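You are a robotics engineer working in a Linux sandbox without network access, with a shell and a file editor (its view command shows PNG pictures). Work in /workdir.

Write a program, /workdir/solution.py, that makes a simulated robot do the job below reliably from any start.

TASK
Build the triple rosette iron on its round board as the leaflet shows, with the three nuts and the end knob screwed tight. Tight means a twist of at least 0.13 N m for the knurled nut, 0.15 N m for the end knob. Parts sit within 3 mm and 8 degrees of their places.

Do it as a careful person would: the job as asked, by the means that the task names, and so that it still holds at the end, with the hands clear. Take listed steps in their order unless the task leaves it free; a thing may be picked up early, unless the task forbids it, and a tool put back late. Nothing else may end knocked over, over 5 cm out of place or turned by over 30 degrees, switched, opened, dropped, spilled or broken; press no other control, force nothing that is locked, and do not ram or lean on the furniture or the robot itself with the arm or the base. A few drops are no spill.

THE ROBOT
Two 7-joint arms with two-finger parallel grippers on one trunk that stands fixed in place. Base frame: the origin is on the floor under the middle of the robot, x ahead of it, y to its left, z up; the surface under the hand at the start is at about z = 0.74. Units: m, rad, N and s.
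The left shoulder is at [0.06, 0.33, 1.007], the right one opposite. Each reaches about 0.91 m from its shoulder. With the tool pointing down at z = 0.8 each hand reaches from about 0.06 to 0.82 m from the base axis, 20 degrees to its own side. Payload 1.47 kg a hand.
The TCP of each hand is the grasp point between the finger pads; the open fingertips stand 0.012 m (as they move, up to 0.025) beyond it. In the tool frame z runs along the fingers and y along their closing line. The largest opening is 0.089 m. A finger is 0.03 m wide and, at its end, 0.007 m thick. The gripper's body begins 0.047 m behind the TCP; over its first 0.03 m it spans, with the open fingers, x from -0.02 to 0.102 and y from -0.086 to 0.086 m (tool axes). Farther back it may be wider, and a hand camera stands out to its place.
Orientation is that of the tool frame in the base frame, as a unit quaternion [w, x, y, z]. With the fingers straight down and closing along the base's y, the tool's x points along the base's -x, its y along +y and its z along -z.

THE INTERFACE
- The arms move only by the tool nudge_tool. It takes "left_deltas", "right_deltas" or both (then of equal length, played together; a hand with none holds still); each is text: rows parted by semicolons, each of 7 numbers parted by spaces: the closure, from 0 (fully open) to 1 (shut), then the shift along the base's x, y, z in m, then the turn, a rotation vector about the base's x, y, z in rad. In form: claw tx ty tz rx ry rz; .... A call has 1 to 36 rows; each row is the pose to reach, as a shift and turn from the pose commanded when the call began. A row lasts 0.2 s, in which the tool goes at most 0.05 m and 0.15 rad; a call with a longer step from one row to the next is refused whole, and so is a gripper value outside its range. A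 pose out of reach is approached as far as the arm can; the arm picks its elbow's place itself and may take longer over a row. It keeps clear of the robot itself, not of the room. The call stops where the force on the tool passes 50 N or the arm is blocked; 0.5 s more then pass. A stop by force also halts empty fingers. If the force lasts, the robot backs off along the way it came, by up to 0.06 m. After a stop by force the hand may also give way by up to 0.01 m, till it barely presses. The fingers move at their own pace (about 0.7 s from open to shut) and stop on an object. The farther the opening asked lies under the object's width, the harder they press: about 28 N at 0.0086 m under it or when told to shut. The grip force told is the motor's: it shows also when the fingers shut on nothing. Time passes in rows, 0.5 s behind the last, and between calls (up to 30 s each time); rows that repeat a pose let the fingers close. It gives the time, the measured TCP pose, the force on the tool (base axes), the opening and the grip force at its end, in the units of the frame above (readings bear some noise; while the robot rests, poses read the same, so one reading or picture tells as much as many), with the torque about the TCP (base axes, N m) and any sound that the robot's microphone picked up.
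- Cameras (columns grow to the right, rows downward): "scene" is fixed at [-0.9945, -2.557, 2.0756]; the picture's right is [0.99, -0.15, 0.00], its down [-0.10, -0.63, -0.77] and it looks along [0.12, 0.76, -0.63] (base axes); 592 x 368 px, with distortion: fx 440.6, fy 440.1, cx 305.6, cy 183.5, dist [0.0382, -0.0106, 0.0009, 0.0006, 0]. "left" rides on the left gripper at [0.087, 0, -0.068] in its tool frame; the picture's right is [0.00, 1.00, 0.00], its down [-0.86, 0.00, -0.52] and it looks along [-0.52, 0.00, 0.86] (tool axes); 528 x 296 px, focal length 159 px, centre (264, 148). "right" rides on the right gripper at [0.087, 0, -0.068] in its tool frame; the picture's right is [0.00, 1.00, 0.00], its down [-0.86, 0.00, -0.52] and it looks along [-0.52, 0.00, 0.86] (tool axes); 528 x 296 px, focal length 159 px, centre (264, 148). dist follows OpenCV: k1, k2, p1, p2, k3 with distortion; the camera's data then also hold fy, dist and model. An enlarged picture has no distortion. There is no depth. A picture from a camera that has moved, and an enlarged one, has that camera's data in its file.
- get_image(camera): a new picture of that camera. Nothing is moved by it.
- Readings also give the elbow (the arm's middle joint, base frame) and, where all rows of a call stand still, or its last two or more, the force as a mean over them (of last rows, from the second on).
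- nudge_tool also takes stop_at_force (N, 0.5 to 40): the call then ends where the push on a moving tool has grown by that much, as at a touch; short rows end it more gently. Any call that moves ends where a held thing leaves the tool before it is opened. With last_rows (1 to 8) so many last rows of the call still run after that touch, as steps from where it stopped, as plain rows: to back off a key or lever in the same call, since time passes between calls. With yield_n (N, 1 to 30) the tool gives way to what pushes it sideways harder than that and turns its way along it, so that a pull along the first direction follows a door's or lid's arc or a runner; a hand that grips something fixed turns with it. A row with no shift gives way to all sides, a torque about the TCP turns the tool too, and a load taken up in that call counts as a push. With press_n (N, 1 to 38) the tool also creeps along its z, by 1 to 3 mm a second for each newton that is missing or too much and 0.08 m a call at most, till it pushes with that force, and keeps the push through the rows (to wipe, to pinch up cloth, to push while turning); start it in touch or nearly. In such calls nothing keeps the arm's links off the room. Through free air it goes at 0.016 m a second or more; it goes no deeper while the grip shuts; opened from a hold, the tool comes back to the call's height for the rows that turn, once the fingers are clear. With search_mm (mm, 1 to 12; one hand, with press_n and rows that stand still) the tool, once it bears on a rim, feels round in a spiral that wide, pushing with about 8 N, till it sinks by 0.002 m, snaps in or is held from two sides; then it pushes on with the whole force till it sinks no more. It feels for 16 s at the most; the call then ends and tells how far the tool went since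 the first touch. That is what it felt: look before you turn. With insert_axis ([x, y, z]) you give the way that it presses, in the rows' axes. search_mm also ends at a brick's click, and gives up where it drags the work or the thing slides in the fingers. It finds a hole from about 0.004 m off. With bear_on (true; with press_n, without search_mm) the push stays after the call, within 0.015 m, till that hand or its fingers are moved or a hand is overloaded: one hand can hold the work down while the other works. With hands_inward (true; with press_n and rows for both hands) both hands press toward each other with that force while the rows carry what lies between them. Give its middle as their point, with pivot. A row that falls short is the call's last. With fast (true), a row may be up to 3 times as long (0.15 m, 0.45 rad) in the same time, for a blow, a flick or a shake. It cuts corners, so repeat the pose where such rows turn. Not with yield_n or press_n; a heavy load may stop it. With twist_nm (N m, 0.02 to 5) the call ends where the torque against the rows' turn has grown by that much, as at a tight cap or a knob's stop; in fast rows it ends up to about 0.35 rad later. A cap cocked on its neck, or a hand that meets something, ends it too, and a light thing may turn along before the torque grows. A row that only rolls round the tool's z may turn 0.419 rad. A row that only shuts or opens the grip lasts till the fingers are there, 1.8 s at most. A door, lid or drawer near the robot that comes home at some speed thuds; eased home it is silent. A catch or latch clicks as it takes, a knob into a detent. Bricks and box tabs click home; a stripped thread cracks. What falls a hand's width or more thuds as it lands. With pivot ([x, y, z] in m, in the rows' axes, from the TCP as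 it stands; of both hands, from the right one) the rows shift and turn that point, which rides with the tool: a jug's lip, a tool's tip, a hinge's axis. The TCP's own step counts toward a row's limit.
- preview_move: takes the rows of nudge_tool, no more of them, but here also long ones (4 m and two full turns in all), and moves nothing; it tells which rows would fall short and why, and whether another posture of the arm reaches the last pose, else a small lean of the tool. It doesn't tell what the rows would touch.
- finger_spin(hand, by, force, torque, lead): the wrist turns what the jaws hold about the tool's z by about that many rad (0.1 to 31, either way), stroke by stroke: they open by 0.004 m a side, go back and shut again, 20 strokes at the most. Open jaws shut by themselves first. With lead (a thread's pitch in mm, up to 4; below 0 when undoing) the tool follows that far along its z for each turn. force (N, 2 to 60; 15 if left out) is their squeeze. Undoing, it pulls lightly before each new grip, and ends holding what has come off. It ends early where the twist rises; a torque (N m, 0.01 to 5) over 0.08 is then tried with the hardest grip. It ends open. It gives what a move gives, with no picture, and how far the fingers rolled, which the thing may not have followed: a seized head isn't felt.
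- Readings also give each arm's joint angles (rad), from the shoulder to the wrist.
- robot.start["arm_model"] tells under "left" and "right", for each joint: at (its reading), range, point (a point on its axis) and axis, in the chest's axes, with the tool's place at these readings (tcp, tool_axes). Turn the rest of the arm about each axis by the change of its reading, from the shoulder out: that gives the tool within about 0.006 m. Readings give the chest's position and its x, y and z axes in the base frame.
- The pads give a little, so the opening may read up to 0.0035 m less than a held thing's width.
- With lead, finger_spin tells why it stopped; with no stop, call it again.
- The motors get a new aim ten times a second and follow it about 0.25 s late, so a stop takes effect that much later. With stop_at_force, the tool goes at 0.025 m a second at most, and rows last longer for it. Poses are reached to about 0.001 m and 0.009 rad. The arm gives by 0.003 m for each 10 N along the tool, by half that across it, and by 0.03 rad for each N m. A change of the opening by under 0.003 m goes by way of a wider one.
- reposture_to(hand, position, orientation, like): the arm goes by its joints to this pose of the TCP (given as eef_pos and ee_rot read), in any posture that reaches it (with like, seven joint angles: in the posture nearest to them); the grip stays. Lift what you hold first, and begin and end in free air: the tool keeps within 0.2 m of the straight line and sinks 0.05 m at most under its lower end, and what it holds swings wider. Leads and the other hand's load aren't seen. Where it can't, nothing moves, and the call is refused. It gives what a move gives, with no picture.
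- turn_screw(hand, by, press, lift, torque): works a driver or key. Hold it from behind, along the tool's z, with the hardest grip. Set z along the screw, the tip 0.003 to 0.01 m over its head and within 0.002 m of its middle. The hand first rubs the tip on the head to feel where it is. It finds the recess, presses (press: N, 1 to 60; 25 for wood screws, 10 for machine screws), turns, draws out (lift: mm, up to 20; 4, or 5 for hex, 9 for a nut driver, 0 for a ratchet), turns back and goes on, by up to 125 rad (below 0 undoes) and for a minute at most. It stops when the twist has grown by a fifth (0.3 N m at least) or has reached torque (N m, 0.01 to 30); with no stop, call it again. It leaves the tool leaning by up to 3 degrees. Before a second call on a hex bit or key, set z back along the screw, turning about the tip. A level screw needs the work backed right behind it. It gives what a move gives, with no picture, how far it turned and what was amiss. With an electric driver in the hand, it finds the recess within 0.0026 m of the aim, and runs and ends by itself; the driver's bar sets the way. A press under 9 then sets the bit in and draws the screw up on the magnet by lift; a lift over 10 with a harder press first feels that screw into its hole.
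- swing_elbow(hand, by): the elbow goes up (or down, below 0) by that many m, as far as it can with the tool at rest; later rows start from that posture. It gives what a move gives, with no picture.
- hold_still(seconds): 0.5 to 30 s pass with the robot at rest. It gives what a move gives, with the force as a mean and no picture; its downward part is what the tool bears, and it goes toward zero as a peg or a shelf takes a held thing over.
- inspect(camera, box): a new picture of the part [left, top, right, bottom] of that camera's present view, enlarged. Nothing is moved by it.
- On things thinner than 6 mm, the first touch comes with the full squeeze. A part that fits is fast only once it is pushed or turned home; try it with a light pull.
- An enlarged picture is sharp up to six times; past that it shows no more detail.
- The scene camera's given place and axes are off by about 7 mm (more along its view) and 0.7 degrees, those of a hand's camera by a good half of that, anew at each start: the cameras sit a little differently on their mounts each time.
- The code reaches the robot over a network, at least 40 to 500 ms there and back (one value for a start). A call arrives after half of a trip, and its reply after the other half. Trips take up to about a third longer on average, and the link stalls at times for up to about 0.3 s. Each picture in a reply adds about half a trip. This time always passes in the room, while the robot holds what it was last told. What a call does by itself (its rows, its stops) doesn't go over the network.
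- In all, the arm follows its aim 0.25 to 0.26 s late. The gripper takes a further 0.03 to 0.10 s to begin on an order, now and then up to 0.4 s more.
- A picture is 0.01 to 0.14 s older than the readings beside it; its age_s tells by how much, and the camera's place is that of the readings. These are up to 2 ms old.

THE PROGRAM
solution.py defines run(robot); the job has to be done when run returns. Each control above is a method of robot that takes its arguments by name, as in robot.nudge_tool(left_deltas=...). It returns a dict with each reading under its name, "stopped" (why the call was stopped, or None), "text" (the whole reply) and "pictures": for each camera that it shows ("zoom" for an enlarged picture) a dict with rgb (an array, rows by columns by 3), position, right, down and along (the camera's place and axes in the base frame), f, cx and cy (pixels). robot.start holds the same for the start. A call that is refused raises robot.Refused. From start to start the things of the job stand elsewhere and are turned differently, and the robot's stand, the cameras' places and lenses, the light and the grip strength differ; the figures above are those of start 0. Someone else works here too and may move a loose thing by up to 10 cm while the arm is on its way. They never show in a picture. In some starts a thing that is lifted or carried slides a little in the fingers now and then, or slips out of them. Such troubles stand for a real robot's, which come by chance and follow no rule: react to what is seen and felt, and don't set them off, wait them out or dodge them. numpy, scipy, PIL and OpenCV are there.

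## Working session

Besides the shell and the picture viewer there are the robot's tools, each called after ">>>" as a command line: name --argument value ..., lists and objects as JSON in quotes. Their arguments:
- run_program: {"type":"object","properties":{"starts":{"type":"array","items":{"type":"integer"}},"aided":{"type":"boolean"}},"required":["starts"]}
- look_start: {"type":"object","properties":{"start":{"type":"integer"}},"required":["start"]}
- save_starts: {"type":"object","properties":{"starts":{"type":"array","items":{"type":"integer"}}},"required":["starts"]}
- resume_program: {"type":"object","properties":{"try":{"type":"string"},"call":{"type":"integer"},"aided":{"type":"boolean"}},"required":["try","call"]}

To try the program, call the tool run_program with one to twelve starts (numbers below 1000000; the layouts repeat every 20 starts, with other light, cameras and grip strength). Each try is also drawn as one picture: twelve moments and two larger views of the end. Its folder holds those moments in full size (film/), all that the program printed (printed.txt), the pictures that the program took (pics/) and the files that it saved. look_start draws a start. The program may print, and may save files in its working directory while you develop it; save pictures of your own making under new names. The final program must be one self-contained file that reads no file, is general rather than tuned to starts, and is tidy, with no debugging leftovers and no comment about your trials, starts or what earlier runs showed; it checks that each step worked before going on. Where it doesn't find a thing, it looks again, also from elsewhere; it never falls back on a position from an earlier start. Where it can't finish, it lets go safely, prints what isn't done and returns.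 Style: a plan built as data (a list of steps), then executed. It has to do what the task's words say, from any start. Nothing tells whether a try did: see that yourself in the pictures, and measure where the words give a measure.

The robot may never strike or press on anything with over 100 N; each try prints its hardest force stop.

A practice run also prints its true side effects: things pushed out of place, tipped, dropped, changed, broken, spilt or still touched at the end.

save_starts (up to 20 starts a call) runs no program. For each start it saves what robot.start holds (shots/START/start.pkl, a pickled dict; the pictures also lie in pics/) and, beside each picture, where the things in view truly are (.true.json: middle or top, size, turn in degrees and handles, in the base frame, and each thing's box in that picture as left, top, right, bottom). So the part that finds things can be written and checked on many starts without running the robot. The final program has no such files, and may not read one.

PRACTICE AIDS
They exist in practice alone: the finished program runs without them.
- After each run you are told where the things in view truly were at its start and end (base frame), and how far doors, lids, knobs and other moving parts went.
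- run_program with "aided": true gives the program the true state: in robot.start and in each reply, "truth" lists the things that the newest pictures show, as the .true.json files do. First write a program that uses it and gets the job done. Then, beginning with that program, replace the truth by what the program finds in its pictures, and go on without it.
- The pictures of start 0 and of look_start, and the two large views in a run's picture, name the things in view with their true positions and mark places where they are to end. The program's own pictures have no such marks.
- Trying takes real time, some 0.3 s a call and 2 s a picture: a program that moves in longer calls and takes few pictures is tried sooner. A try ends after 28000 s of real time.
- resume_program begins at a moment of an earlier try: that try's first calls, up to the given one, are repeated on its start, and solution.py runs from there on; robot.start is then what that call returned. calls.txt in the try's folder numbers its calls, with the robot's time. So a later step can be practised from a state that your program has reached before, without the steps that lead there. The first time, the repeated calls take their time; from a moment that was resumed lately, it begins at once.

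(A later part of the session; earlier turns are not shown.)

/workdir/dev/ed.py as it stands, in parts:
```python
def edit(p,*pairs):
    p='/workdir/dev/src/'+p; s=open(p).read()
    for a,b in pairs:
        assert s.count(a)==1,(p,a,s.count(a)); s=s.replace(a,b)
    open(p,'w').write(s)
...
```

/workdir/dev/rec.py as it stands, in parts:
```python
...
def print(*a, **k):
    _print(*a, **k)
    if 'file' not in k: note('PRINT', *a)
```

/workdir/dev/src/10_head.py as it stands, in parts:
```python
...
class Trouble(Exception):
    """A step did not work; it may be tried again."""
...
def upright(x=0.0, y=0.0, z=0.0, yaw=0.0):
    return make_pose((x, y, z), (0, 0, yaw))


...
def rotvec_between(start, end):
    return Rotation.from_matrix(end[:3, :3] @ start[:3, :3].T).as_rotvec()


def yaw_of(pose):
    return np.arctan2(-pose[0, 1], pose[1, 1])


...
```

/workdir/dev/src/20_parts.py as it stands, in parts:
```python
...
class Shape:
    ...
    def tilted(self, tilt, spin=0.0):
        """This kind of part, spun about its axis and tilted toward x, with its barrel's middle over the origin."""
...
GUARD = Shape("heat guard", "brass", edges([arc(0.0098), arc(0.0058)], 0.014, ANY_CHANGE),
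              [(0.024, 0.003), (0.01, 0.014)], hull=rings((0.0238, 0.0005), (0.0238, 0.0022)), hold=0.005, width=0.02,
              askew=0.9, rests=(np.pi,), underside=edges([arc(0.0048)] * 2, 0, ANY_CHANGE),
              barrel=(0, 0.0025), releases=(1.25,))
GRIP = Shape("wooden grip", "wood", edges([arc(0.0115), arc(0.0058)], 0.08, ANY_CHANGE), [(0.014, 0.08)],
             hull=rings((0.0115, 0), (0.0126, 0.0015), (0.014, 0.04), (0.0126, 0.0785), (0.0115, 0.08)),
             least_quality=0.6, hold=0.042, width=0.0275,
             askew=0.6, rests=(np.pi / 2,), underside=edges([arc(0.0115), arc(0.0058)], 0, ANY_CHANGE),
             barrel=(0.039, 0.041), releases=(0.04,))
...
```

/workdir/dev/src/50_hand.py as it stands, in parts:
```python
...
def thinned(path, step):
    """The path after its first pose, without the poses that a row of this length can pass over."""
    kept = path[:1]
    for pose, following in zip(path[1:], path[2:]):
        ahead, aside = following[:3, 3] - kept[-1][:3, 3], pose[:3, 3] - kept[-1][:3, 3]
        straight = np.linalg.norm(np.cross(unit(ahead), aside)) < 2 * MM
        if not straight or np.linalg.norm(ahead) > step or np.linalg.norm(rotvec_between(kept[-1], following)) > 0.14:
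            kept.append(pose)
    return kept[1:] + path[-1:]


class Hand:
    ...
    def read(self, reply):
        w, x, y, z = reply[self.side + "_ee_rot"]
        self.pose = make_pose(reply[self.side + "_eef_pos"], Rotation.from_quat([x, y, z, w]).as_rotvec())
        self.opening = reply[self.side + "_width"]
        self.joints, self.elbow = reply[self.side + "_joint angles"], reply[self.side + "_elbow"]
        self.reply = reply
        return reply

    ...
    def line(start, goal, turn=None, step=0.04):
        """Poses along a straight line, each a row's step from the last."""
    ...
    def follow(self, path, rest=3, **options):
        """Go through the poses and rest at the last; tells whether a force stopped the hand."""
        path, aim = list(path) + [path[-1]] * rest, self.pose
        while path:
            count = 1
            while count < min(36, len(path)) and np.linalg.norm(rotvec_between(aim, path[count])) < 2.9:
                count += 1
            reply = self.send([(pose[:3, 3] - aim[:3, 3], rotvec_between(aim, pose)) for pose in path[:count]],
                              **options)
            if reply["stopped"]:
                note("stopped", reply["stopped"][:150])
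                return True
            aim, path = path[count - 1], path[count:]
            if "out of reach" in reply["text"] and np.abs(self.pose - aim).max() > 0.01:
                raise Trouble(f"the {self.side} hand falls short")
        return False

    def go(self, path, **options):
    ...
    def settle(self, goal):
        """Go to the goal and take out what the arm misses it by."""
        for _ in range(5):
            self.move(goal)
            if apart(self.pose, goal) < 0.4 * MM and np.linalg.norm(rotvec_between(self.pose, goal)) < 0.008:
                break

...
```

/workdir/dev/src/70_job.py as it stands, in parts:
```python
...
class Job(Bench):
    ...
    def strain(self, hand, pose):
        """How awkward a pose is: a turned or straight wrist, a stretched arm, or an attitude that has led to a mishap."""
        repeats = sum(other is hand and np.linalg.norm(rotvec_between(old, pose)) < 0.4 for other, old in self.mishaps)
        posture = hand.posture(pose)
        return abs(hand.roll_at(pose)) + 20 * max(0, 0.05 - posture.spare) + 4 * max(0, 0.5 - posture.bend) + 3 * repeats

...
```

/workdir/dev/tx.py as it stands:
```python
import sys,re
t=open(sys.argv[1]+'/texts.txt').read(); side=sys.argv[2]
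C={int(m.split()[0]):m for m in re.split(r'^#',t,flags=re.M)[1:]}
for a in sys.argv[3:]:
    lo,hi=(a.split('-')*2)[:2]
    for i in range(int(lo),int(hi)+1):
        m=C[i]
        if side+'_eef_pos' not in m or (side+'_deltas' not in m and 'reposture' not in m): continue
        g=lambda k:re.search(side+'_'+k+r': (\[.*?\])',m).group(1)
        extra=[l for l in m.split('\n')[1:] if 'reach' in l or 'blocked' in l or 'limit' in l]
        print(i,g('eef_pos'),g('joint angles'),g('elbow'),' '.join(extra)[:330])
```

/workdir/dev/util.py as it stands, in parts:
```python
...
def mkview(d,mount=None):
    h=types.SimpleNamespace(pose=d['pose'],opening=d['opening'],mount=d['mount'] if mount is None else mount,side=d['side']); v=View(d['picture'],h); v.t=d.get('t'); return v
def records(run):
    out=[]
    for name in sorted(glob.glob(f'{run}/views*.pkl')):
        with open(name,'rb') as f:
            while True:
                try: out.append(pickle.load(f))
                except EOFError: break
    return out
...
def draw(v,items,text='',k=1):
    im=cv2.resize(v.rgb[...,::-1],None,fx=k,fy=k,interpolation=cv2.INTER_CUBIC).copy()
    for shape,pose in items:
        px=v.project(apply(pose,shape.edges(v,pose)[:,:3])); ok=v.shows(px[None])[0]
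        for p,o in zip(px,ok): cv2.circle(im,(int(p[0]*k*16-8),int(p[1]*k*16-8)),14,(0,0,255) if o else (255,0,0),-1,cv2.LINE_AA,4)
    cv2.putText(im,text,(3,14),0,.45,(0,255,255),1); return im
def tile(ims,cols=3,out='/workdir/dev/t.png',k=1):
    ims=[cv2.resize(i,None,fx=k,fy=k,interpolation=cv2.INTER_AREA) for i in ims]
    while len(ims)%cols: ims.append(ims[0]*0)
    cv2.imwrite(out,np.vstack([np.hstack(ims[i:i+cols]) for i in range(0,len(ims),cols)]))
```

```bash
cd /workdir/runs; grep -h "out of reach" 035_start330/texts.txt | cut -c55-260 | head -8; echo; grep -c "out of reach" 03[1345]*/texts.txt | grep -v ":0" | tr '\n' ' '; grep -H "out of reach.*(" 03[1345]*/texts.txt | grep -v 035_start330 | sed 's/.texts.txt//; s/ hand out of reach, approached as far as the arm can//; s/(1 is at the shoulder)//g' | cut -c1-200 | head -50
```

```text
can: row 1
can: row 1
can: row 24 (row 24: joint 1 at its end (1 is at the shoulder); short by 0.017 m and 0.14 rad)
can: row 1
can: row 1 (row 1: joint 1 at its end (1 is at the shoulder); short by 0.005 m and 0.0 rad)
can: row 1 (row 1: joint 1 at its end (1 is at the shoulder); short by 0.005 m and 0.052 rad)
can: row 1
can: row 1 (row 1: joint 1 at its end (1 is at the shoulder); short by 0.005 m and 0.0 rad)

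031_start203/texts.txt:2 031_start207/texts.txt:2 033_start312/texts.txt:2 033_start316/texts.txt:1 033_start318/texts.txt:6 033_start319/texts.txt:2 034_start320/texts.txt:1 034_start323/texts.txt:2 034_start324/texts.txt:14 034_start325/texts.txt:2 035_start329/texts.txt:4 035_start330/texts.txt:34 035_start331/texts.txt:8 035_start332/texts.txt:2 035_start334/texts.txt:4 035_start337/texts.txt:3 031_start203:right: row 3 (row 3: joint 1 at its end ; short by 0.024 m and 0.0 rad)
031_start207:left: row 3 (row 3: the arm would meet the robot's body; short by 0.007 m and 0.052 rad)
033_start312:right: row 3 (row 3: joint 1 at its end ; short by 0.028 m and 0.0 rad)
033_start318:right: row 20 (row 20: joint 1 at its end ; short by 0.018 m and 0.07 rad)
033_start318:right: row 1 (row 1: joint 1 at its end ; short by 0.007 m and 0.0 rad)
033_start318:right: row 1 (row 1: joint 1 at its end ; short by 0.004 m and 0.0 rad)
034_start324:left: row 5 (row 5: the arm would meet the other arm; short by 0.022 m and 0.0 rad)
034_start324:left: row 1 (row 1: the arm would meet the other arm; short by 0.022 m and 0.0 rad)
034_start324:left: row 1 (row 1: the arm would meet the other arm; short by 0.023 m and 0.0 rad)
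034_start324:left: row 1 (row 1: the arm would meet the other arm; short by 0.022 m and 0.0 rad)
034_start324:left: row 1 (row 1: the arm would meet the other arm; short by 0.022 m and 0.0 rad)
034_start324:left: row 1 (row 1: the arm would meet the other arm; short by 0.022 m and 0.0 rad)
034_start324:left: row 1 (row 1: the arm would meet the other arm; short by 0.022 m and 0.0 rad)
034_start324:left: row 1 (row 1: the arm would meet the other arm; short by 0.022 m and 0.0 rad)
034_start324:left: row 1 (row 1: the arm would meet the other arm; short by 0.017 m and 0.0 rad)
034_start324:left: row 1 (row 1: the arm would meet the other arm; short by 0.013 m and 0.0 rad)
034_start324:left: row 1 (row 1: the arm would meet the other arm; short by 0.018 m and 0.0 rad)
034_start324:left: row 1 (row 1: the arm would meet the other arm; short by 0.013 m and 0.0 rad)
035_start334:right: row 2 (row 2: joint 2, 7 at its end ; short by 0.003 m and 0.035 rad)
```

```bash
cd /workdir/dev; cat ed.py; python - <<'E'
from ed import *
edit('50_hand.py',('''            aim, path = path[count - 1], path[count:]
            if "out of reach" in reply["text"] and np.abs(self.pose - aim).max() > 0.01:
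                raise Trouble(f"the {self.side} hand falls short")
        return False
''','''            if "out of reach" in reply["text"]:
                aim, path = self.pose, self.remainder(path, count)
            else:
                aim, path = path[count - 1], path[count:]
        return False

    def remainder(self, path, count):
        """What is left of a path, when the hand has come only close to one of its first poses."""
        for done in range(count, 0, -1):
            pose = path[done - 1]
            if np.linalg.norm((pose - self.pose)[:3, 3]) < 0.01 and angle_between(pose, self.pose) < 0.06:
                return path[done:] and self.line(self.pose, path[done]) + path[done + 1:]
        raise Trouble(f"the {self.side} hand falls short")
'''),
('np.linalg.norm(rotvec_between(kept[-1], following))','angle_between(kept[-1], following)'),
('np.linalg.norm(rotvec_between(aim, path[count]))','angle_between(aim, path[count])'),
('np.linalg.norm(rotvec_between(self.pose, goal))','angle_between(self.pose, goal)'))
edit('70_job.py',('np.linalg.norm(rotvec_between(old, pose))','angle_between(old, pose)'))
edit('10_head.py',('def yaw_of(pose):','''def angle_between(start, end):
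    return np.linalg.norm(rotvec_between(start, end))


def yaw_of(pose):'''))
E
awk -F'[][ ]' '$2>=570 && $2<=1060' ../runs/035_start329/log.txt | cut -c1-150 | grep -v "trace\|locate" | head -90
```

```text
def edit(p,*pairs):
    p='/workdir/dev/src/'+p; s=open(p).read()
    for a,b in pairs:
        assert s.count(a)==1,(p,a,s.count(a)); s=s.replace(a,b)
    open(p,'w').write(s)
def between(p,a,b,new):
    p='/workdir/dev/src/'+p; s=open(p).read(); assert s.count(a)==1,(a,s.count(a)); i=s.index(a); j=s.index(b,i+1) if b else len(s)
    open(p,'w').write(s[:i]+new+s[j:])
[580 1410s] found again 183 heat guard 3.1416 [0.6304 0.2698 0.7401]
[580 1410s] CHECK heat guard 180 [] r 0.2505 z 0.0
[580 1410s] grasp heat guard left -2.2592 -0.8 0.0476
[583 1430s] measure 186 heat guard 0.6052 [0.6303 0.2701 0.7401] -3.0445 0.3038
[585 1433s] measure 187 heat guard 0.4467 [0.6307 0.2707 0.7401] -3.0445 0.7508
[585 1433s] TROUBLE slide the heat guard down the rod: the heat guard is not where it was
[600 1474s] found again 191 heat guard 3.1416 [0.6305 0.2697 0.7401]
[600 1474s] CHECK heat guard 180 [] r 0.2504 z 0.0
[600 1474s] grasp heat guard left -2.1082 -0.77 0.0475
[603 1495s] measure 194 heat guard 0.6 [0.63   0.2701 0.7401] 3.1278 0.634
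[605 1498s] measure 195 heat guard 0.4172 [0.6302 0.2704 0.7401] 3.1278 0.351
[605 1498s] TROUBLE slide the heat guard down the rod: the heat guard is not where it was
[620 1540s] found again 199 heat guard 3.0748 [0.6305 0.27   0.7401]
[620 1540s] CHECK heat guard 176 [] r 0.2507 z 0.0
[620 1540s] grasp heat guard left -2.9151 -0.0 0.0475
[623 1558s] measure 202 heat guard 0.9 [0.6306 0.27   0.7401] -2.917 0.0725
[625 1561s] measure 203 heat guard 0.7 [0.6302 0.27   0.7401] -2.9123 0.3953
[629 1569s] grip 0.0468 20.4 [-0.584   0.0381 -0.2897]
[630 1569s] measure 204 heat guard 0.5976 [0.6297 0.2697 0.7401] -2.8657 0.5513
[630 1569s] set aside heat guard [0.69   0.27   0.7401]
[632 1579s] stopped stopped in row 8 (left hand): the force on the tool changed by as much as was asked; the commanded pose now lies on the row's line
[648 1621s] found again 208 heat guard 3.1416 [0.6909 0.2705 0.7401]
[648 1621s] CHECK heat guard 180 [(180, [0.69, 0.271, 0.747])] r 0.2673 z 0.0
[648 1621s] grasp heat guard left 3.1381 -0.0 0.0475
[651 1641s] measure 211 heat guard 0.6 [0.691  0.271  0.7401] 2.6145 0.5648
[653 1644s] measure 212 heat guard 0.6705 [0.691  0.2708 0.7401] 2.6145 0.2856
[660 1656s] grip 0.0469 21.8 [-0.1667 -0.3573 -0.19  ]
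[661 1656s] measure 213 heat guard 0.6692 [0.6907 0.2706 0.7401] 2.6145 0.2855
[661 1656s] set aside heat guard [0.63   0.27   0.7401]
[663 1678s] stopped stopped in row 8 (left hand): the force on the tool changed by as much as was asked; the commanded pose now lies on the row's line
[679 1720s] found again 217 heat guard 3.1416 [0.6299 0.2699 0.7401]
[679 1720s] CHECK heat guard 180 [] r 0.2505 z 0.0
[679 1720s] grasp heat guard left -2.1169 -0.8 0.0475
[682 1739s] measure 220 heat guard 0.7667 [0.6299 0.2703 0.7401] 2.5954 0.4526
[684 1742s] measure 221 heat guard 0.4121 [0.63   0.271  0.7401] 2.5954 0.6384
[684 1742s] TROUBLE slide the heat guard down the rod: the heat guard is not where it was
[699 1783s] found again 225 heat guard 3.1416 [0.6299 0.27   0.7401]
[699 1783s] CHECK heat guard 180 [] r 0.2506 z 0.0
[699 1783s] grasp heat guard left -2.1092 -0.8 0.0475
[702 1802s] measure 228 heat guard 0.7667 [0.6298 0.2705 0.7401] 2.865 0.512
[704 1805s] measure 229 heat guard 0.5563 [0.63   0.2709 0.7401] 2.865 0.4695
[708 1812s] grip 0.0471 21.9 [-0.0988 -0.8841  0.6643]
[709 1812s] measure 230 heat guard 0.4609 [0.6303 0.2768 0.7401] 2.865 5.8335
[710 1814s] TROUBLE slide the heat guard down the rod: the heat guard is not where it was
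[725 1854s] found again 234 heat guard 3.1416 [0.6302 0.2697 0.7401]
[725 1854s] CHECK heat guard 180 [(180, [0.63, 0.27, 0.747])] r 0.2504 z 0.0
[725 1854s] grasp heat guard left -2.1906 1.12 0.0475
[728 1872s] measure 237 heat guard 0.55 [0.63   0.2688 0.7401] 3.0453 0.9653
[730 1875s] measure 238 heat guard 0.5778 [0.6299 0.2688 0.7401] 3.0453 0.0894
[733 1880s] grip 0.0475 23.1 [-0.0411  0.1543  0.1308]
[734 1880s] measure 239 heat guard 0.5626 [0.6301 0.2686 0.7401] 3.0453 0.2551
[734 1880s] tip -0.77
[736 1887s] stopped stopped in row 5 (left hand): the force on the tool changed by as much as was asked; the commanded pose now lies on the row's line
[752 1931s] found again 243 heat guard 0.0 [0.6357 0.2891 0.7401]
[752 1931s] CHECK heat guard 0 [(0, [0.635, 0.289, 0.747])] r 0.2704 z 0.0
[752 1931s] grasp heat guard left -2.2166 0.55 0.02
[755 1952s] measure 246 heat guard 0.9588 [0.635  0.2891 0.7401] 3.0194 0.7509
[757 1955s] measure 247 heat guard 0.9495 [0.6349 0.289  0.7401] 3.0194 0.1052
[763 1965s] grip 0.0196 22.3 [-0.5465  0.1181 -0.267 ]
[764 1965s] measure 248 heat guard 0.9679 [0.6341 0.2886 0.7401] 3.0194 0.8923
[767 1973s] board 249 0.5737 [0.5911 0.0223 0.7401] -0.216 [-0.3255 -0.0303]
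[768 1973s] held 250 0.8693 0.9383 [-0.1641 -0.0267  0.0565] [ 0.0002 -0.0138  0.    ]
[771 1983s] stopped stopped in row 30 (left hand): the force on the tool changed by as much as was asked; the commanded pose now lies on the row's lin
[771 1983s] insert [ 0.609  -0.3779 -0.3917] [-0.1, 0.4, -0.2]
[774 1986s] fitted 251 heat guard 0.7771 [-0.734  -0.2778  0.3656] 0.0
[774 1986s] SET
[774 1986s] CASE wooden grip
[774 1986s] grasp wooden grip right -2.8798 -0.0 0.0275
[778 2000s] measure 252 wooden grip 0.9285 [ 0.6344 -0.2135  0.7401] 0.0 0.6052
[780 2003s] measure 253 wooden grip 0.8921 [ 0.6344 -0.2134  0.7401] -0.0 0.0805
[783 2010s] grip 0.0279 22.3 [ 0.6295 -0.0572 -0.5027]
[784 2010s] measure 254 wooden grip 0.9559 [ 0.6342 -0.2138  0.7401] 0.0 0.3578
[785 2013s] DROP wooden grip [ 0.038  -0.0906  0.1452]
[787 2017s] LOST wooden grip [ 0.6053 -0.0521  0.9047] 0.0184 None
[787 2017s] TROUBLE slide the wooden grip down the rod: the wooden grip is not where it was
[802 2051s] found again 258 wooden grip 1.5708 [ 0.6931 -0.1226  0.7401]
[802 2051s] CHECK wooden grip 90 [(88, [0.693, -0.122, 0.753])] r 0.1773 z 0.0
[802 2051s] grasp wooden grip right -1.8056 0.3 0.0279
[806 2064s] measure 261 wooden grip 0.8346 [ 0.6927 -0.1227  0.7401] -1.8076 0.4193
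[808 2067s] measure 262 wooden grip 0.7154 [ 0.6931 -0.1226  0.7401] -1.8049 0.4391
[811 2074s] grip 0.0277 22.1 [ 0.2916 -0.0354 -0.2019]
[812 2074s] measure 263 wooden grip 0.8256 [ 0.6941 -0.1228  0.7401] -1.7999 0.9463
[812 2074s] set aside wooden grip [0.57   0.24   0.7401]
[815 2087s] stopped stopped in row 9 (right hand): the force on the tool changed by as much as was asked; the commanded pose now lies on the row's lin
[832 2130s] found again 267 wooden grip 1.5708 [0.5704 0.239  0.7401]
[832 2130s] CHECK wooden grip 90 [(92, [0.57, 0.239, 0.753])] r 0.2176 z 0.0
[832 2130s] grasp wooden grip left -2.2928 -0.37 0.0279
[835 2137s] measure 270 wooden grip 0.5281 [0.5701 0.2393 0.7401] 0.8462 0.4374
[837 2140s] measure 271 wooden grip 0.5093 [0.5698 0.2392 0.7401] 0.8419 0.3241
[844 2153s] grip 0.0271 20.4 [-0.0545  0.177   0.1156]
```

```bash
cd /workdir/dev; awk -F'[][ ]' '$2>=844 && $2<=1130' ../runs/035_start329/log.txt | cut -c1-130 | grep -v "trace\|locate\|CHECK\|stopped" | head -64
```

```text
[844 2153s] grip 0.0271 20.4 [-0.0545  0.177   0.1156]
[845 2153s] measure 272 wooden grip 0.4821 [0.5688 0.2395 0.7401] 0.8343 1.0525
[845 2153s] tip 1.16
[863 2192s] found again 276 wooden grip 0.0 [0.5707 0.2395 0.7401]
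[863 2192s] grasp wooden grip left 2.88 -0.0 0.0275
[866 2199s] measure 279 wooden grip 0.9486 [0.5705 0.2396 0.7401] 0.0002 0.2162
[868 2202s] measure 280 wooden grip 0.9363 [0.5706 0.2395 0.7401] 0.0002 0.1223
[873 2212s] grip 0.0272 22.9 [-0.111  -0.6964 -0.2027]
[874 2212s] measure 281 wooden grip 0.9774 [0.57   0.2389 0.7401] 0.0002 0.8254
[876 2220s] UNWIND left [3.063, -0.716, -2.117, 1.175, -0.599, 1.548, 0.358]
[878 2226s] TROUBLE slide the wooden grip down the rod: the wooden grip is not where it was
[893 2255s] found again 285 wooden grip 0.0 [0.5125 0.232  0.7401]
[893 2255s] grasp wooden grip left 3.1411 -0.0 0.0275
[896 2262s] measure 288 wooden grip 0.9633 [0.5129 0.2317 0.7401] -0.0005 0.503
[898 2265s] measure 289 wooden grip 0.9854 [0.5125 0.2317 0.7401] -0.0005 0.3651
[905 2278s] grip 0.026 19.4 [ 0.2597  0.4485 -0.2027]
[906 2278s] measure 290 wooden grip 0.9872 [0.512  0.2321 0.7401] -0.0005 0.7341
[908 2285s] UNWIND left [3.053, -0.73, -2.086, 1.171, -0.621, 1.559, -0.166]
[911 2296s] TROUBLE slide the wooden grip down the rod: the wooden grip is not where it was
[926 2328s] found again 294 wooden grip 1.5708 [0.3968 0.3198 0.7401]
[926 2328s] grasp wooden grip left -3.1087 -0.0 0.0279
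[929 2337s] measure 297 wooden grip 0.8015 [0.3969 0.32   0.7401] -3.1004 0.2415
[931 2340s] measure 298 wooden grip 0.7293 [0.3974 0.3201 0.7401] -3.1028 0.5095
[937 2351s] grip 0.0274 22.0 [ 0.1112 -0.3784  0.3153]
[938 2351s] measure 299 wooden grip 0.662 [0.3972 0.3199 0.7401] -3.1026 0.2867
[938 2351s] set aside wooden grip [0.57   0.27   0.7401]
[956 2394s] found again 303 wooden grip 1.5708 [0.5705 0.2701 0.7401]
[956 2394s] grasp wooden grip left 2.1746 -0.73 0.0279
[959 2405s] measure 306 wooden grip 0.6238 [0.5712 0.2685 0.7401] -0.9679 1.7465
[961 2408s] measure 307 wooden grip 0.4962 [0.5714 0.2679 0.7401] -0.9602 0.6456
[968 2421s] grip 0.0272 21.5 [-0.335  -0.663   0.0602]
[969 2421s] measure 308 wooden grip 0.4266 [0.5712 0.2664 0.7401] -0.9593 1.5065
[970 2423s] TROUBLE slide the wooden grip down the rod: the wooden grip is not where it was
[985 2458s] found again 312 wooden grip 1.5708 [0.5695 0.2694 0.7401]
[985 2458s] grasp wooden grip left 2.1736 -0.73 0.0279
[988 2472s] measure 315 wooden grip 0.5731 [0.5703 0.2679 0.7401] -0.9663 1.6599
[990 2475s] measure 316 wooden grip 0.4432 [0.571  0.2673 0.7401] -0.9583 0.9244
[990 2475s] TROUBLE slide the wooden grip down the rod: the wooden grip is not where it was
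[1005 2509s] found again 320 wooden grip 1.5708 [0.5696 0.2694 0.7401]
[1005 2509s] grasp wooden grip left 2.1762 -0.73 0.0279
[1008 2520s] measure 323 wooden grip 0.6071 [0.5703 0.268  0.7401] -0.9636 1.5494
[1010 2523s] measure 324 wooden grip 0.4468 [0.5712 0.2673 0.7401] -0.9583 1.1554
[1010 2523s] TROUBLE slide the wooden grip down the rod: the wooden grip is not where it was
[1025 2556s] found again 328 wooden grip 1.5708 [0.5695 0.2697 0.7401]
[1025 2556s] grasp wooden grip left 2.1737 -0.8 0.0279
[1028 2569s] measure 331 wooden grip 0.5434 [0.5707 0.2677 0.7401] -0.9614 2.3687
[1030 2572s] measure 332 wooden grip 0.4104 [0.5719 0.2664 0.7401] -0.9577 1.708
[1030 2572s] TROUBLE slide the wooden grip down the rod: the wooden grip is not where it was
[1045 2606s] found again 336 wooden grip 1.5708 [0.5696 0.2695 0.7401]
[1045 2606s] grasp wooden grip left 2.1728 -0.8 0.0279
[1048 2620s] measure 339 wooden grip 0.5205 [0.5706 0.2678 0.7401] -0.9626 1.9762
[1050 2623s] measure 340 wooden grip 0.4203 [0.5715 0.2667 0.7401] -0.9553 1.4554
[1050 2623s] TROUBLE slide the wooden grip down the rod: the wooden grip is not where it was
[1065 2660s] found again 344 wooden grip 1.5708 [0.5695 0.2693 0.7401]
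[1065 2660s] grasp wooden grip left 2.174 -0.8 0.0279
[1068 2673s] measure 347 wooden grip 0.5196 [0.5704 0.2676 0.7401] -0.9629 1.89
[1070 2676s] measure 348 wooden grip 0.4344 [0.5712 0.2667 0.7401] -0.955 1.2213
[1070 2676s] TROUBLE slide the wooden grip down the rod: the wooden grip is not where it was
[1085 2712s] found again 352 wooden grip 1.5708 [0.5696 0.2697 0.7401]
[1085 2712s] grasp wooden grip left 2.1744 -0.8 0.0279
[1088 2722s] measure 355 wooden grip 0.5239 [0.5706 0.2676 0.7401] -0.9625 2.3634
[1090 2725s] measure 356 wooden grip 0.42 [0.5718 0.2665 0.7401] -0.9565 1.5646
[1090 2725s] TROUBLE slide the wooden grip down the rod: the wooden grip is not where it was
[1105 2761s] found again 360 wooden grip 1.5708 [0.5697 0.2696 0.7401]
```

```bash
cd /workdir/dev; cat > x4.py <<'E'
from util import *
r=records('../runs/035_start329'); ims=[]
G=GRIP.tilted(np.pi/2); U=GUARD.tilted(np.pi)
for i,sh,p in ((315,G,upright(0.5695,0.2694,0.7401,-0.966)),(316,G,upright(0.5695,0.2694,0.7401,-0.966)),(308,G,upright(0.5700,0.2697,0.7401,-0.966)),(271,G,upright(0.5698,0.2392,0.7401,0.8419)),(187,U,upright(0.6304,0.2698,0.7401)),(230,U,upright(0.6299,0.27,0.7401))):
    v=mkview(r[i]); ims.append(draw(v,[(sh,p)],str(i))[::-1,::-1])
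tile(ims,3)
E
python x4.py; python tx.py ../runs/035_start329 left 873-879 905-912 | cut -c1-250; grep -A20 "^#878 " ../runs/035_start329/texts.txt | grep -v "^right\|chest" | cut -c1-300 | head -12;  grep -A20 "^#911 " ../runs/035_start329/texts.txt | grep -v "^right\|chest" | cut -c1-300 | head -12
```

```text
873 [0.5705, 0.2388, 0.8067] [2.506, -0.576, -2.262, 2.005, -0.599, 0.841, 0.325] [0.2351, 0.4094, 1.2353] 
875 [0.5918, 0.0222, 1.0198] [3.063, -0.716, -2.117, 1.175, -0.599, 1.548, 0.358] [0.275, 0.3016, 1.2113] 
878 [0.4971, 0.2854, 1.0943] [1.487, -0.405, -1.126, 1.805, -0.37, 1.522, -0.056] [0.0986, 0.4295, 1.2836] 
879 [0.4966, 0.2837, 1.0939] [1.489, -0.407, -1.124, 1.806, -0.368, 1.52, -0.056] [0.0986, 0.4295, 1.2836] 
905 [0.5128, 0.2321, 0.8067] [2.339, -0.456, -2.108, 2.229, -0.585, 0.756, 0.632] [0.1976, 0.4077, 1.2571] 
907 [0.5908, 0.0214, 1.0202] [3.025, -0.773, -2.0, 1.164, -0.689, 1.588, -0.136] [0.2862, 0.3098, 1.2043] 
910 [0.48, 0.3302, 1.1001] [1.405, -0.543, -1.052, 1.84, -0.468, 1.59, -0.595] [0.0856, 0.4644, 1.2708] 
911 [0.4802, 0.3299, 1.0988] [0.01, -0.19, -0.009, 1.866, -0.003, 1.47, 0.003] [0.0548, 0.3307, 1.306] 
912 [0.4802, 0.33, 1.099] [0.01, -0.19, -0.009, 1.866, -0.003, 1.47, 0.003] [0.0548, 0.3307, 1.306] 
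#878 nudge_tool {'left_deltas': '..0000 0.00000; 0.79190 -0.11180 0.30790 0.08041 0.00000 0.00000 0.00000'} 
 t: 2225.8
left_eef_pos: [0.4971, 0.2854, 1.0943]
left_ee_rot: [-0.003, 0.973, -0.232, 0.001]
left_ft_force: [-0.3, 1.0, 0.0]
left_torque: [-0.12, 0.05, 0.01]
left_width: 0.0183
left_grip_force: 0.0
left_joint angles: [1.487, -0.405, -1.126, 1.805, -0.37, 1.522, -0.056]
left_elbow: [0.0986, 0.4295, 1.2836]
left joints allow a turn about the tool's z of: [3.491, -3.316]
#911 reposture_to {'hand': 'left', 'position': [0.48, 0.3301, 1.1001081851392758], 'orientation': [-3.749399456654644e-33, 1.0, -6.123233995736766e-17, -6.123233995736766e-17], 'like': [0, 0, 0, 1.8, 0, 1.3, 0]} 
 t: 2295.5
left_eef_pos: [0.4802, 0.3299, 1.0988]
left_ee_rot: [-0.001, 1.0, 0.001, -0.002]
left_ft_force: [-0.1, 0.1, 0.1]
left_torque: [-0.01, 0.0, -0.01]
left_width: 0.0187
left_grip_force: 0.0
left_joint angles: [0.01, -0.19, -0.009, 1.866, -0.003, 1.47, 0.003]
left_elbow: [0.0548, 0.3307, 1.306]
heard: thud
```

View /workdir/dev/t.png

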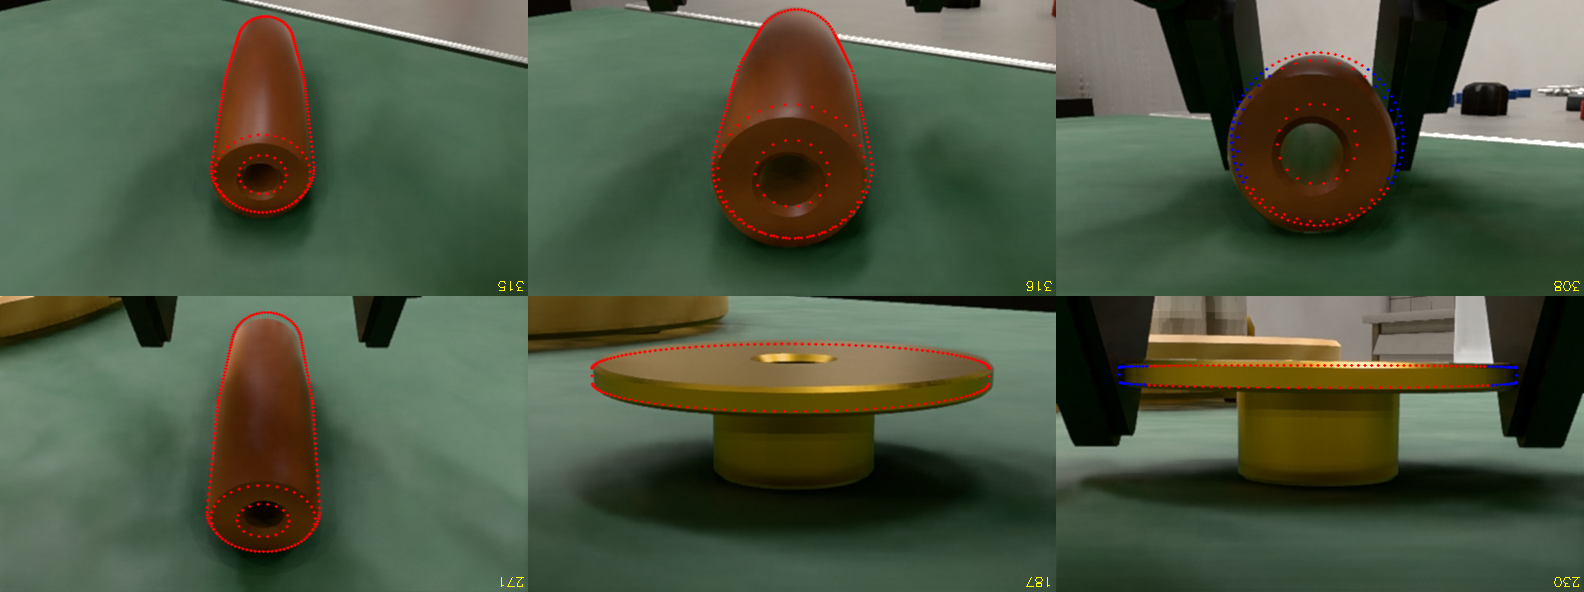

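```bash
cd /workdir/dev; cat > x5.py <<'E'
import re,glob,json,numpy as np
tot={}
for f in sorted(glob.glob('../runs/03[1345]*/texts.txt')):
    t=open(f).read(); out=[]
    for side in ('left','right'):
        J=np.array([json.loads(m) for m in re.findall(side+r'_joint angles: (\[.*?\])',t)])
        def eps(b): return int((np.diff(np.r_[0,b.astype(int)])>0).sum())
        B=(J[:,1]<0)&(abs(J[:,0])>1.5)
        out+= [J[0,:3],eps(B),eps((J[:,1]<0)&(abs(J[:,0])>1.9)),eps((J[:,1]>0)&(abs(J[:,0])>2.2)),eps(abs(J[:,0])>2.9),eps(abs(J[:,2])>2.9),'|']
    print(f[8:20],*out)
E
python x5.py
```

```text
031_start200 [ 0.656 -0.386 -0.276] 0 0 0 0 0 | [ 1.433 -0.454 -0.864] 0 0 0 0 0 |
031_start201 [0.44  0.091 0.223] 0 0 0 0 0 | [-1.126 -0.218  0.714] 0 0 0 0 0 |
031_start202 [ 0.499 -0.033  0.065] 0 0 0 0 0 | [-1.07  -0.836  0.653] 0 0 0 0 0 |
031_start203 [ 0.55  -0.124 -0.045] 1 1 1 0 0 | [-1.054  0.644  1.489] 2 2 2 1 0 |
031_start204 [ 0.672 -0.346 -0.272] 1 1 0 0 0 | [ 1.257 -0.23  -0.74 ] 0 0 0 0 0 |
031_start205 [0.422 0.063 0.218] 0 0 0 0 0 | [-1.073 -0.431  0.696] 4 1 0 0 0 |
031_start207 [0.543 0.173 0.18 ] 3 2 0 0 0 | [-1.147 -0.614  0.74 ] 0 0 0 0 0 |
031_start208 [ 0.501 -0.026  0.07 ] 0 0 0 0 0 | [ 1.326 -0.579 -1.124] 0 0 0 0 0 |
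031_start211 [ 0.482 -0.08   0.051] 0 0 0 0 0 | [ 1.154 -0.723 -0.899] 0 0 0 0 0 |
031_start217 [0.464 0.002 0.126] 0 0 0 0 0 | [-1.07  -0.679  0.738] 0 0 0 0 0 |
033_start312 [ 0.695 -0.201 -0.218] 0 0 0 0 0 | [ 1.735 -0.731 -1.025] 8 4 3 1 0 |
033_start313 [0.319 0.023 0.18 ] 0 0 0 0 0 | [-0.97  -0.614  0.672] 0 0 0 0 0 |
033_start314 [ 0.873 -0.278 -0.201] 0 0 0 0 0 | [ 1.473 -0.265 -1.251] 0 0 0 0 0 |
033_start315 [0.531 0.169 0.195] 0 0 0 0 0 | [-1.203 -0.276  0.754] 1 0 0 0 0 |
033_start316 [0.459 0.129 0.234] 3 4 0 0 0 | [-1.21  -0.286  0.717] 7 5 1 1 0 |
033_start317 [ 0.571 -0.119  0.152] 0 0 0 0 0 | [-1.059 -0.379  0.778] 2 1 1 0 0 |
033_start318 [ 0.661 -0.244 -0.007] 0 0 0 0 0 | [ 1.302 -0.45  -1.014] 2 3 0 3 0 |
033_start319 [ 0.634 -0.18   0.056] 2 2 0 2 0 | [ 1.07  -0.763 -0.756] 3 2 1 0 0 |
034_start320 [ 0.682 -0.293 -0.251] 0 0 1 0 0 | [ 1.44  -0.424 -0.883] 6 7 1 0 0 |
034_start321 [ 0.681 -0.108  0.051] 1 1 0 0 0 | [-1.152 -0.326  0.78 ] 3 3 0 0 0 |
034_start322 [0.07  0.168 0.442] 5 2 0 0 0 | [-1.22  -0.56   0.913] 4 4 4 0 0 |
034_start323 [ 0.737 -0.239 -0.068] 2 3 3 0 0 | [ 1.686 -0.716 -1.086] 10 19 6 1 0 |
034_start324 [ 0.648 -0.415 -0.283] 6 15 0 1 0 | [ 1.424 -0.48  -0.871] 0 0 4 0 0 |
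034_start325 [0.428 0.079 0.225] 0 0 0 0 0 | [-0.424 -0.061  0.216] 1 1 0 1 0 |
034_start326 [ 0.476 -0.113  0.031] 0 0 0 0 0 | [ 1.379 -0.585 -0.785] 1 1 0 0 0 |
034_start327 [0.449 0.183 0.291] 0 0 0 0 0 | [-1.169 -0.387  0.644] 0 0 0 0 0 |
035_start328 [ 0.574 -0.178  0.11 ] 0 0 0 0 0 | [-1.131 -0.689  0.812] 2 4 2 0 0 |
035_start329 [0.051 0.035 0.215] 3 2 1 2 0 | [ 1.117 -0.51  -0.442] 4 7 3 0 0 |
035_start330 [ 2.337 -0.668 -1.63 ] 2 1 0 0 0 | [ 1.353 -0.628 -0.771] 6 6 3 1 0 |
035_start331 [ 0.867 -0.271 -0.194] 5 6 1 2 1 | [ 1.251 -0.827 -0.696] 6 3 3 0 1 |
035_start332 [ 0.78  -0.18  -0.286] 0 0 0 0 0 | [ 1.426 -0.532 -0.84 ] 4 2 3 0 1 |
035_start333 [ 0.695 -0.234 -0.03 ] 4 2 0 0 0 | [ 1.054 -0.56  -0.784] 9 8 0 0 0 |
035_start334 [ 0.504 -0.026  0.066] 1 0 1 0 1 | [-1.052 -0.321  0.829] 3 2 0 0 0 |
035_start335 [0.606 0.201 0.134] 0 0 0 0 0 | [-1.058 -0.733  0.541] 0 0 0 0 0 |
035_start336 [0.51  0.005 0.086] 0 0 0 0 0 | [-1.581 -0.295  1.196] 1 0 0 0 0 |
035_start337 [0.421 0.093 0.241] 0 0 1 0 1 | [-1.197 -0.569  0.75 ] 4 4 3 0 0 |
```

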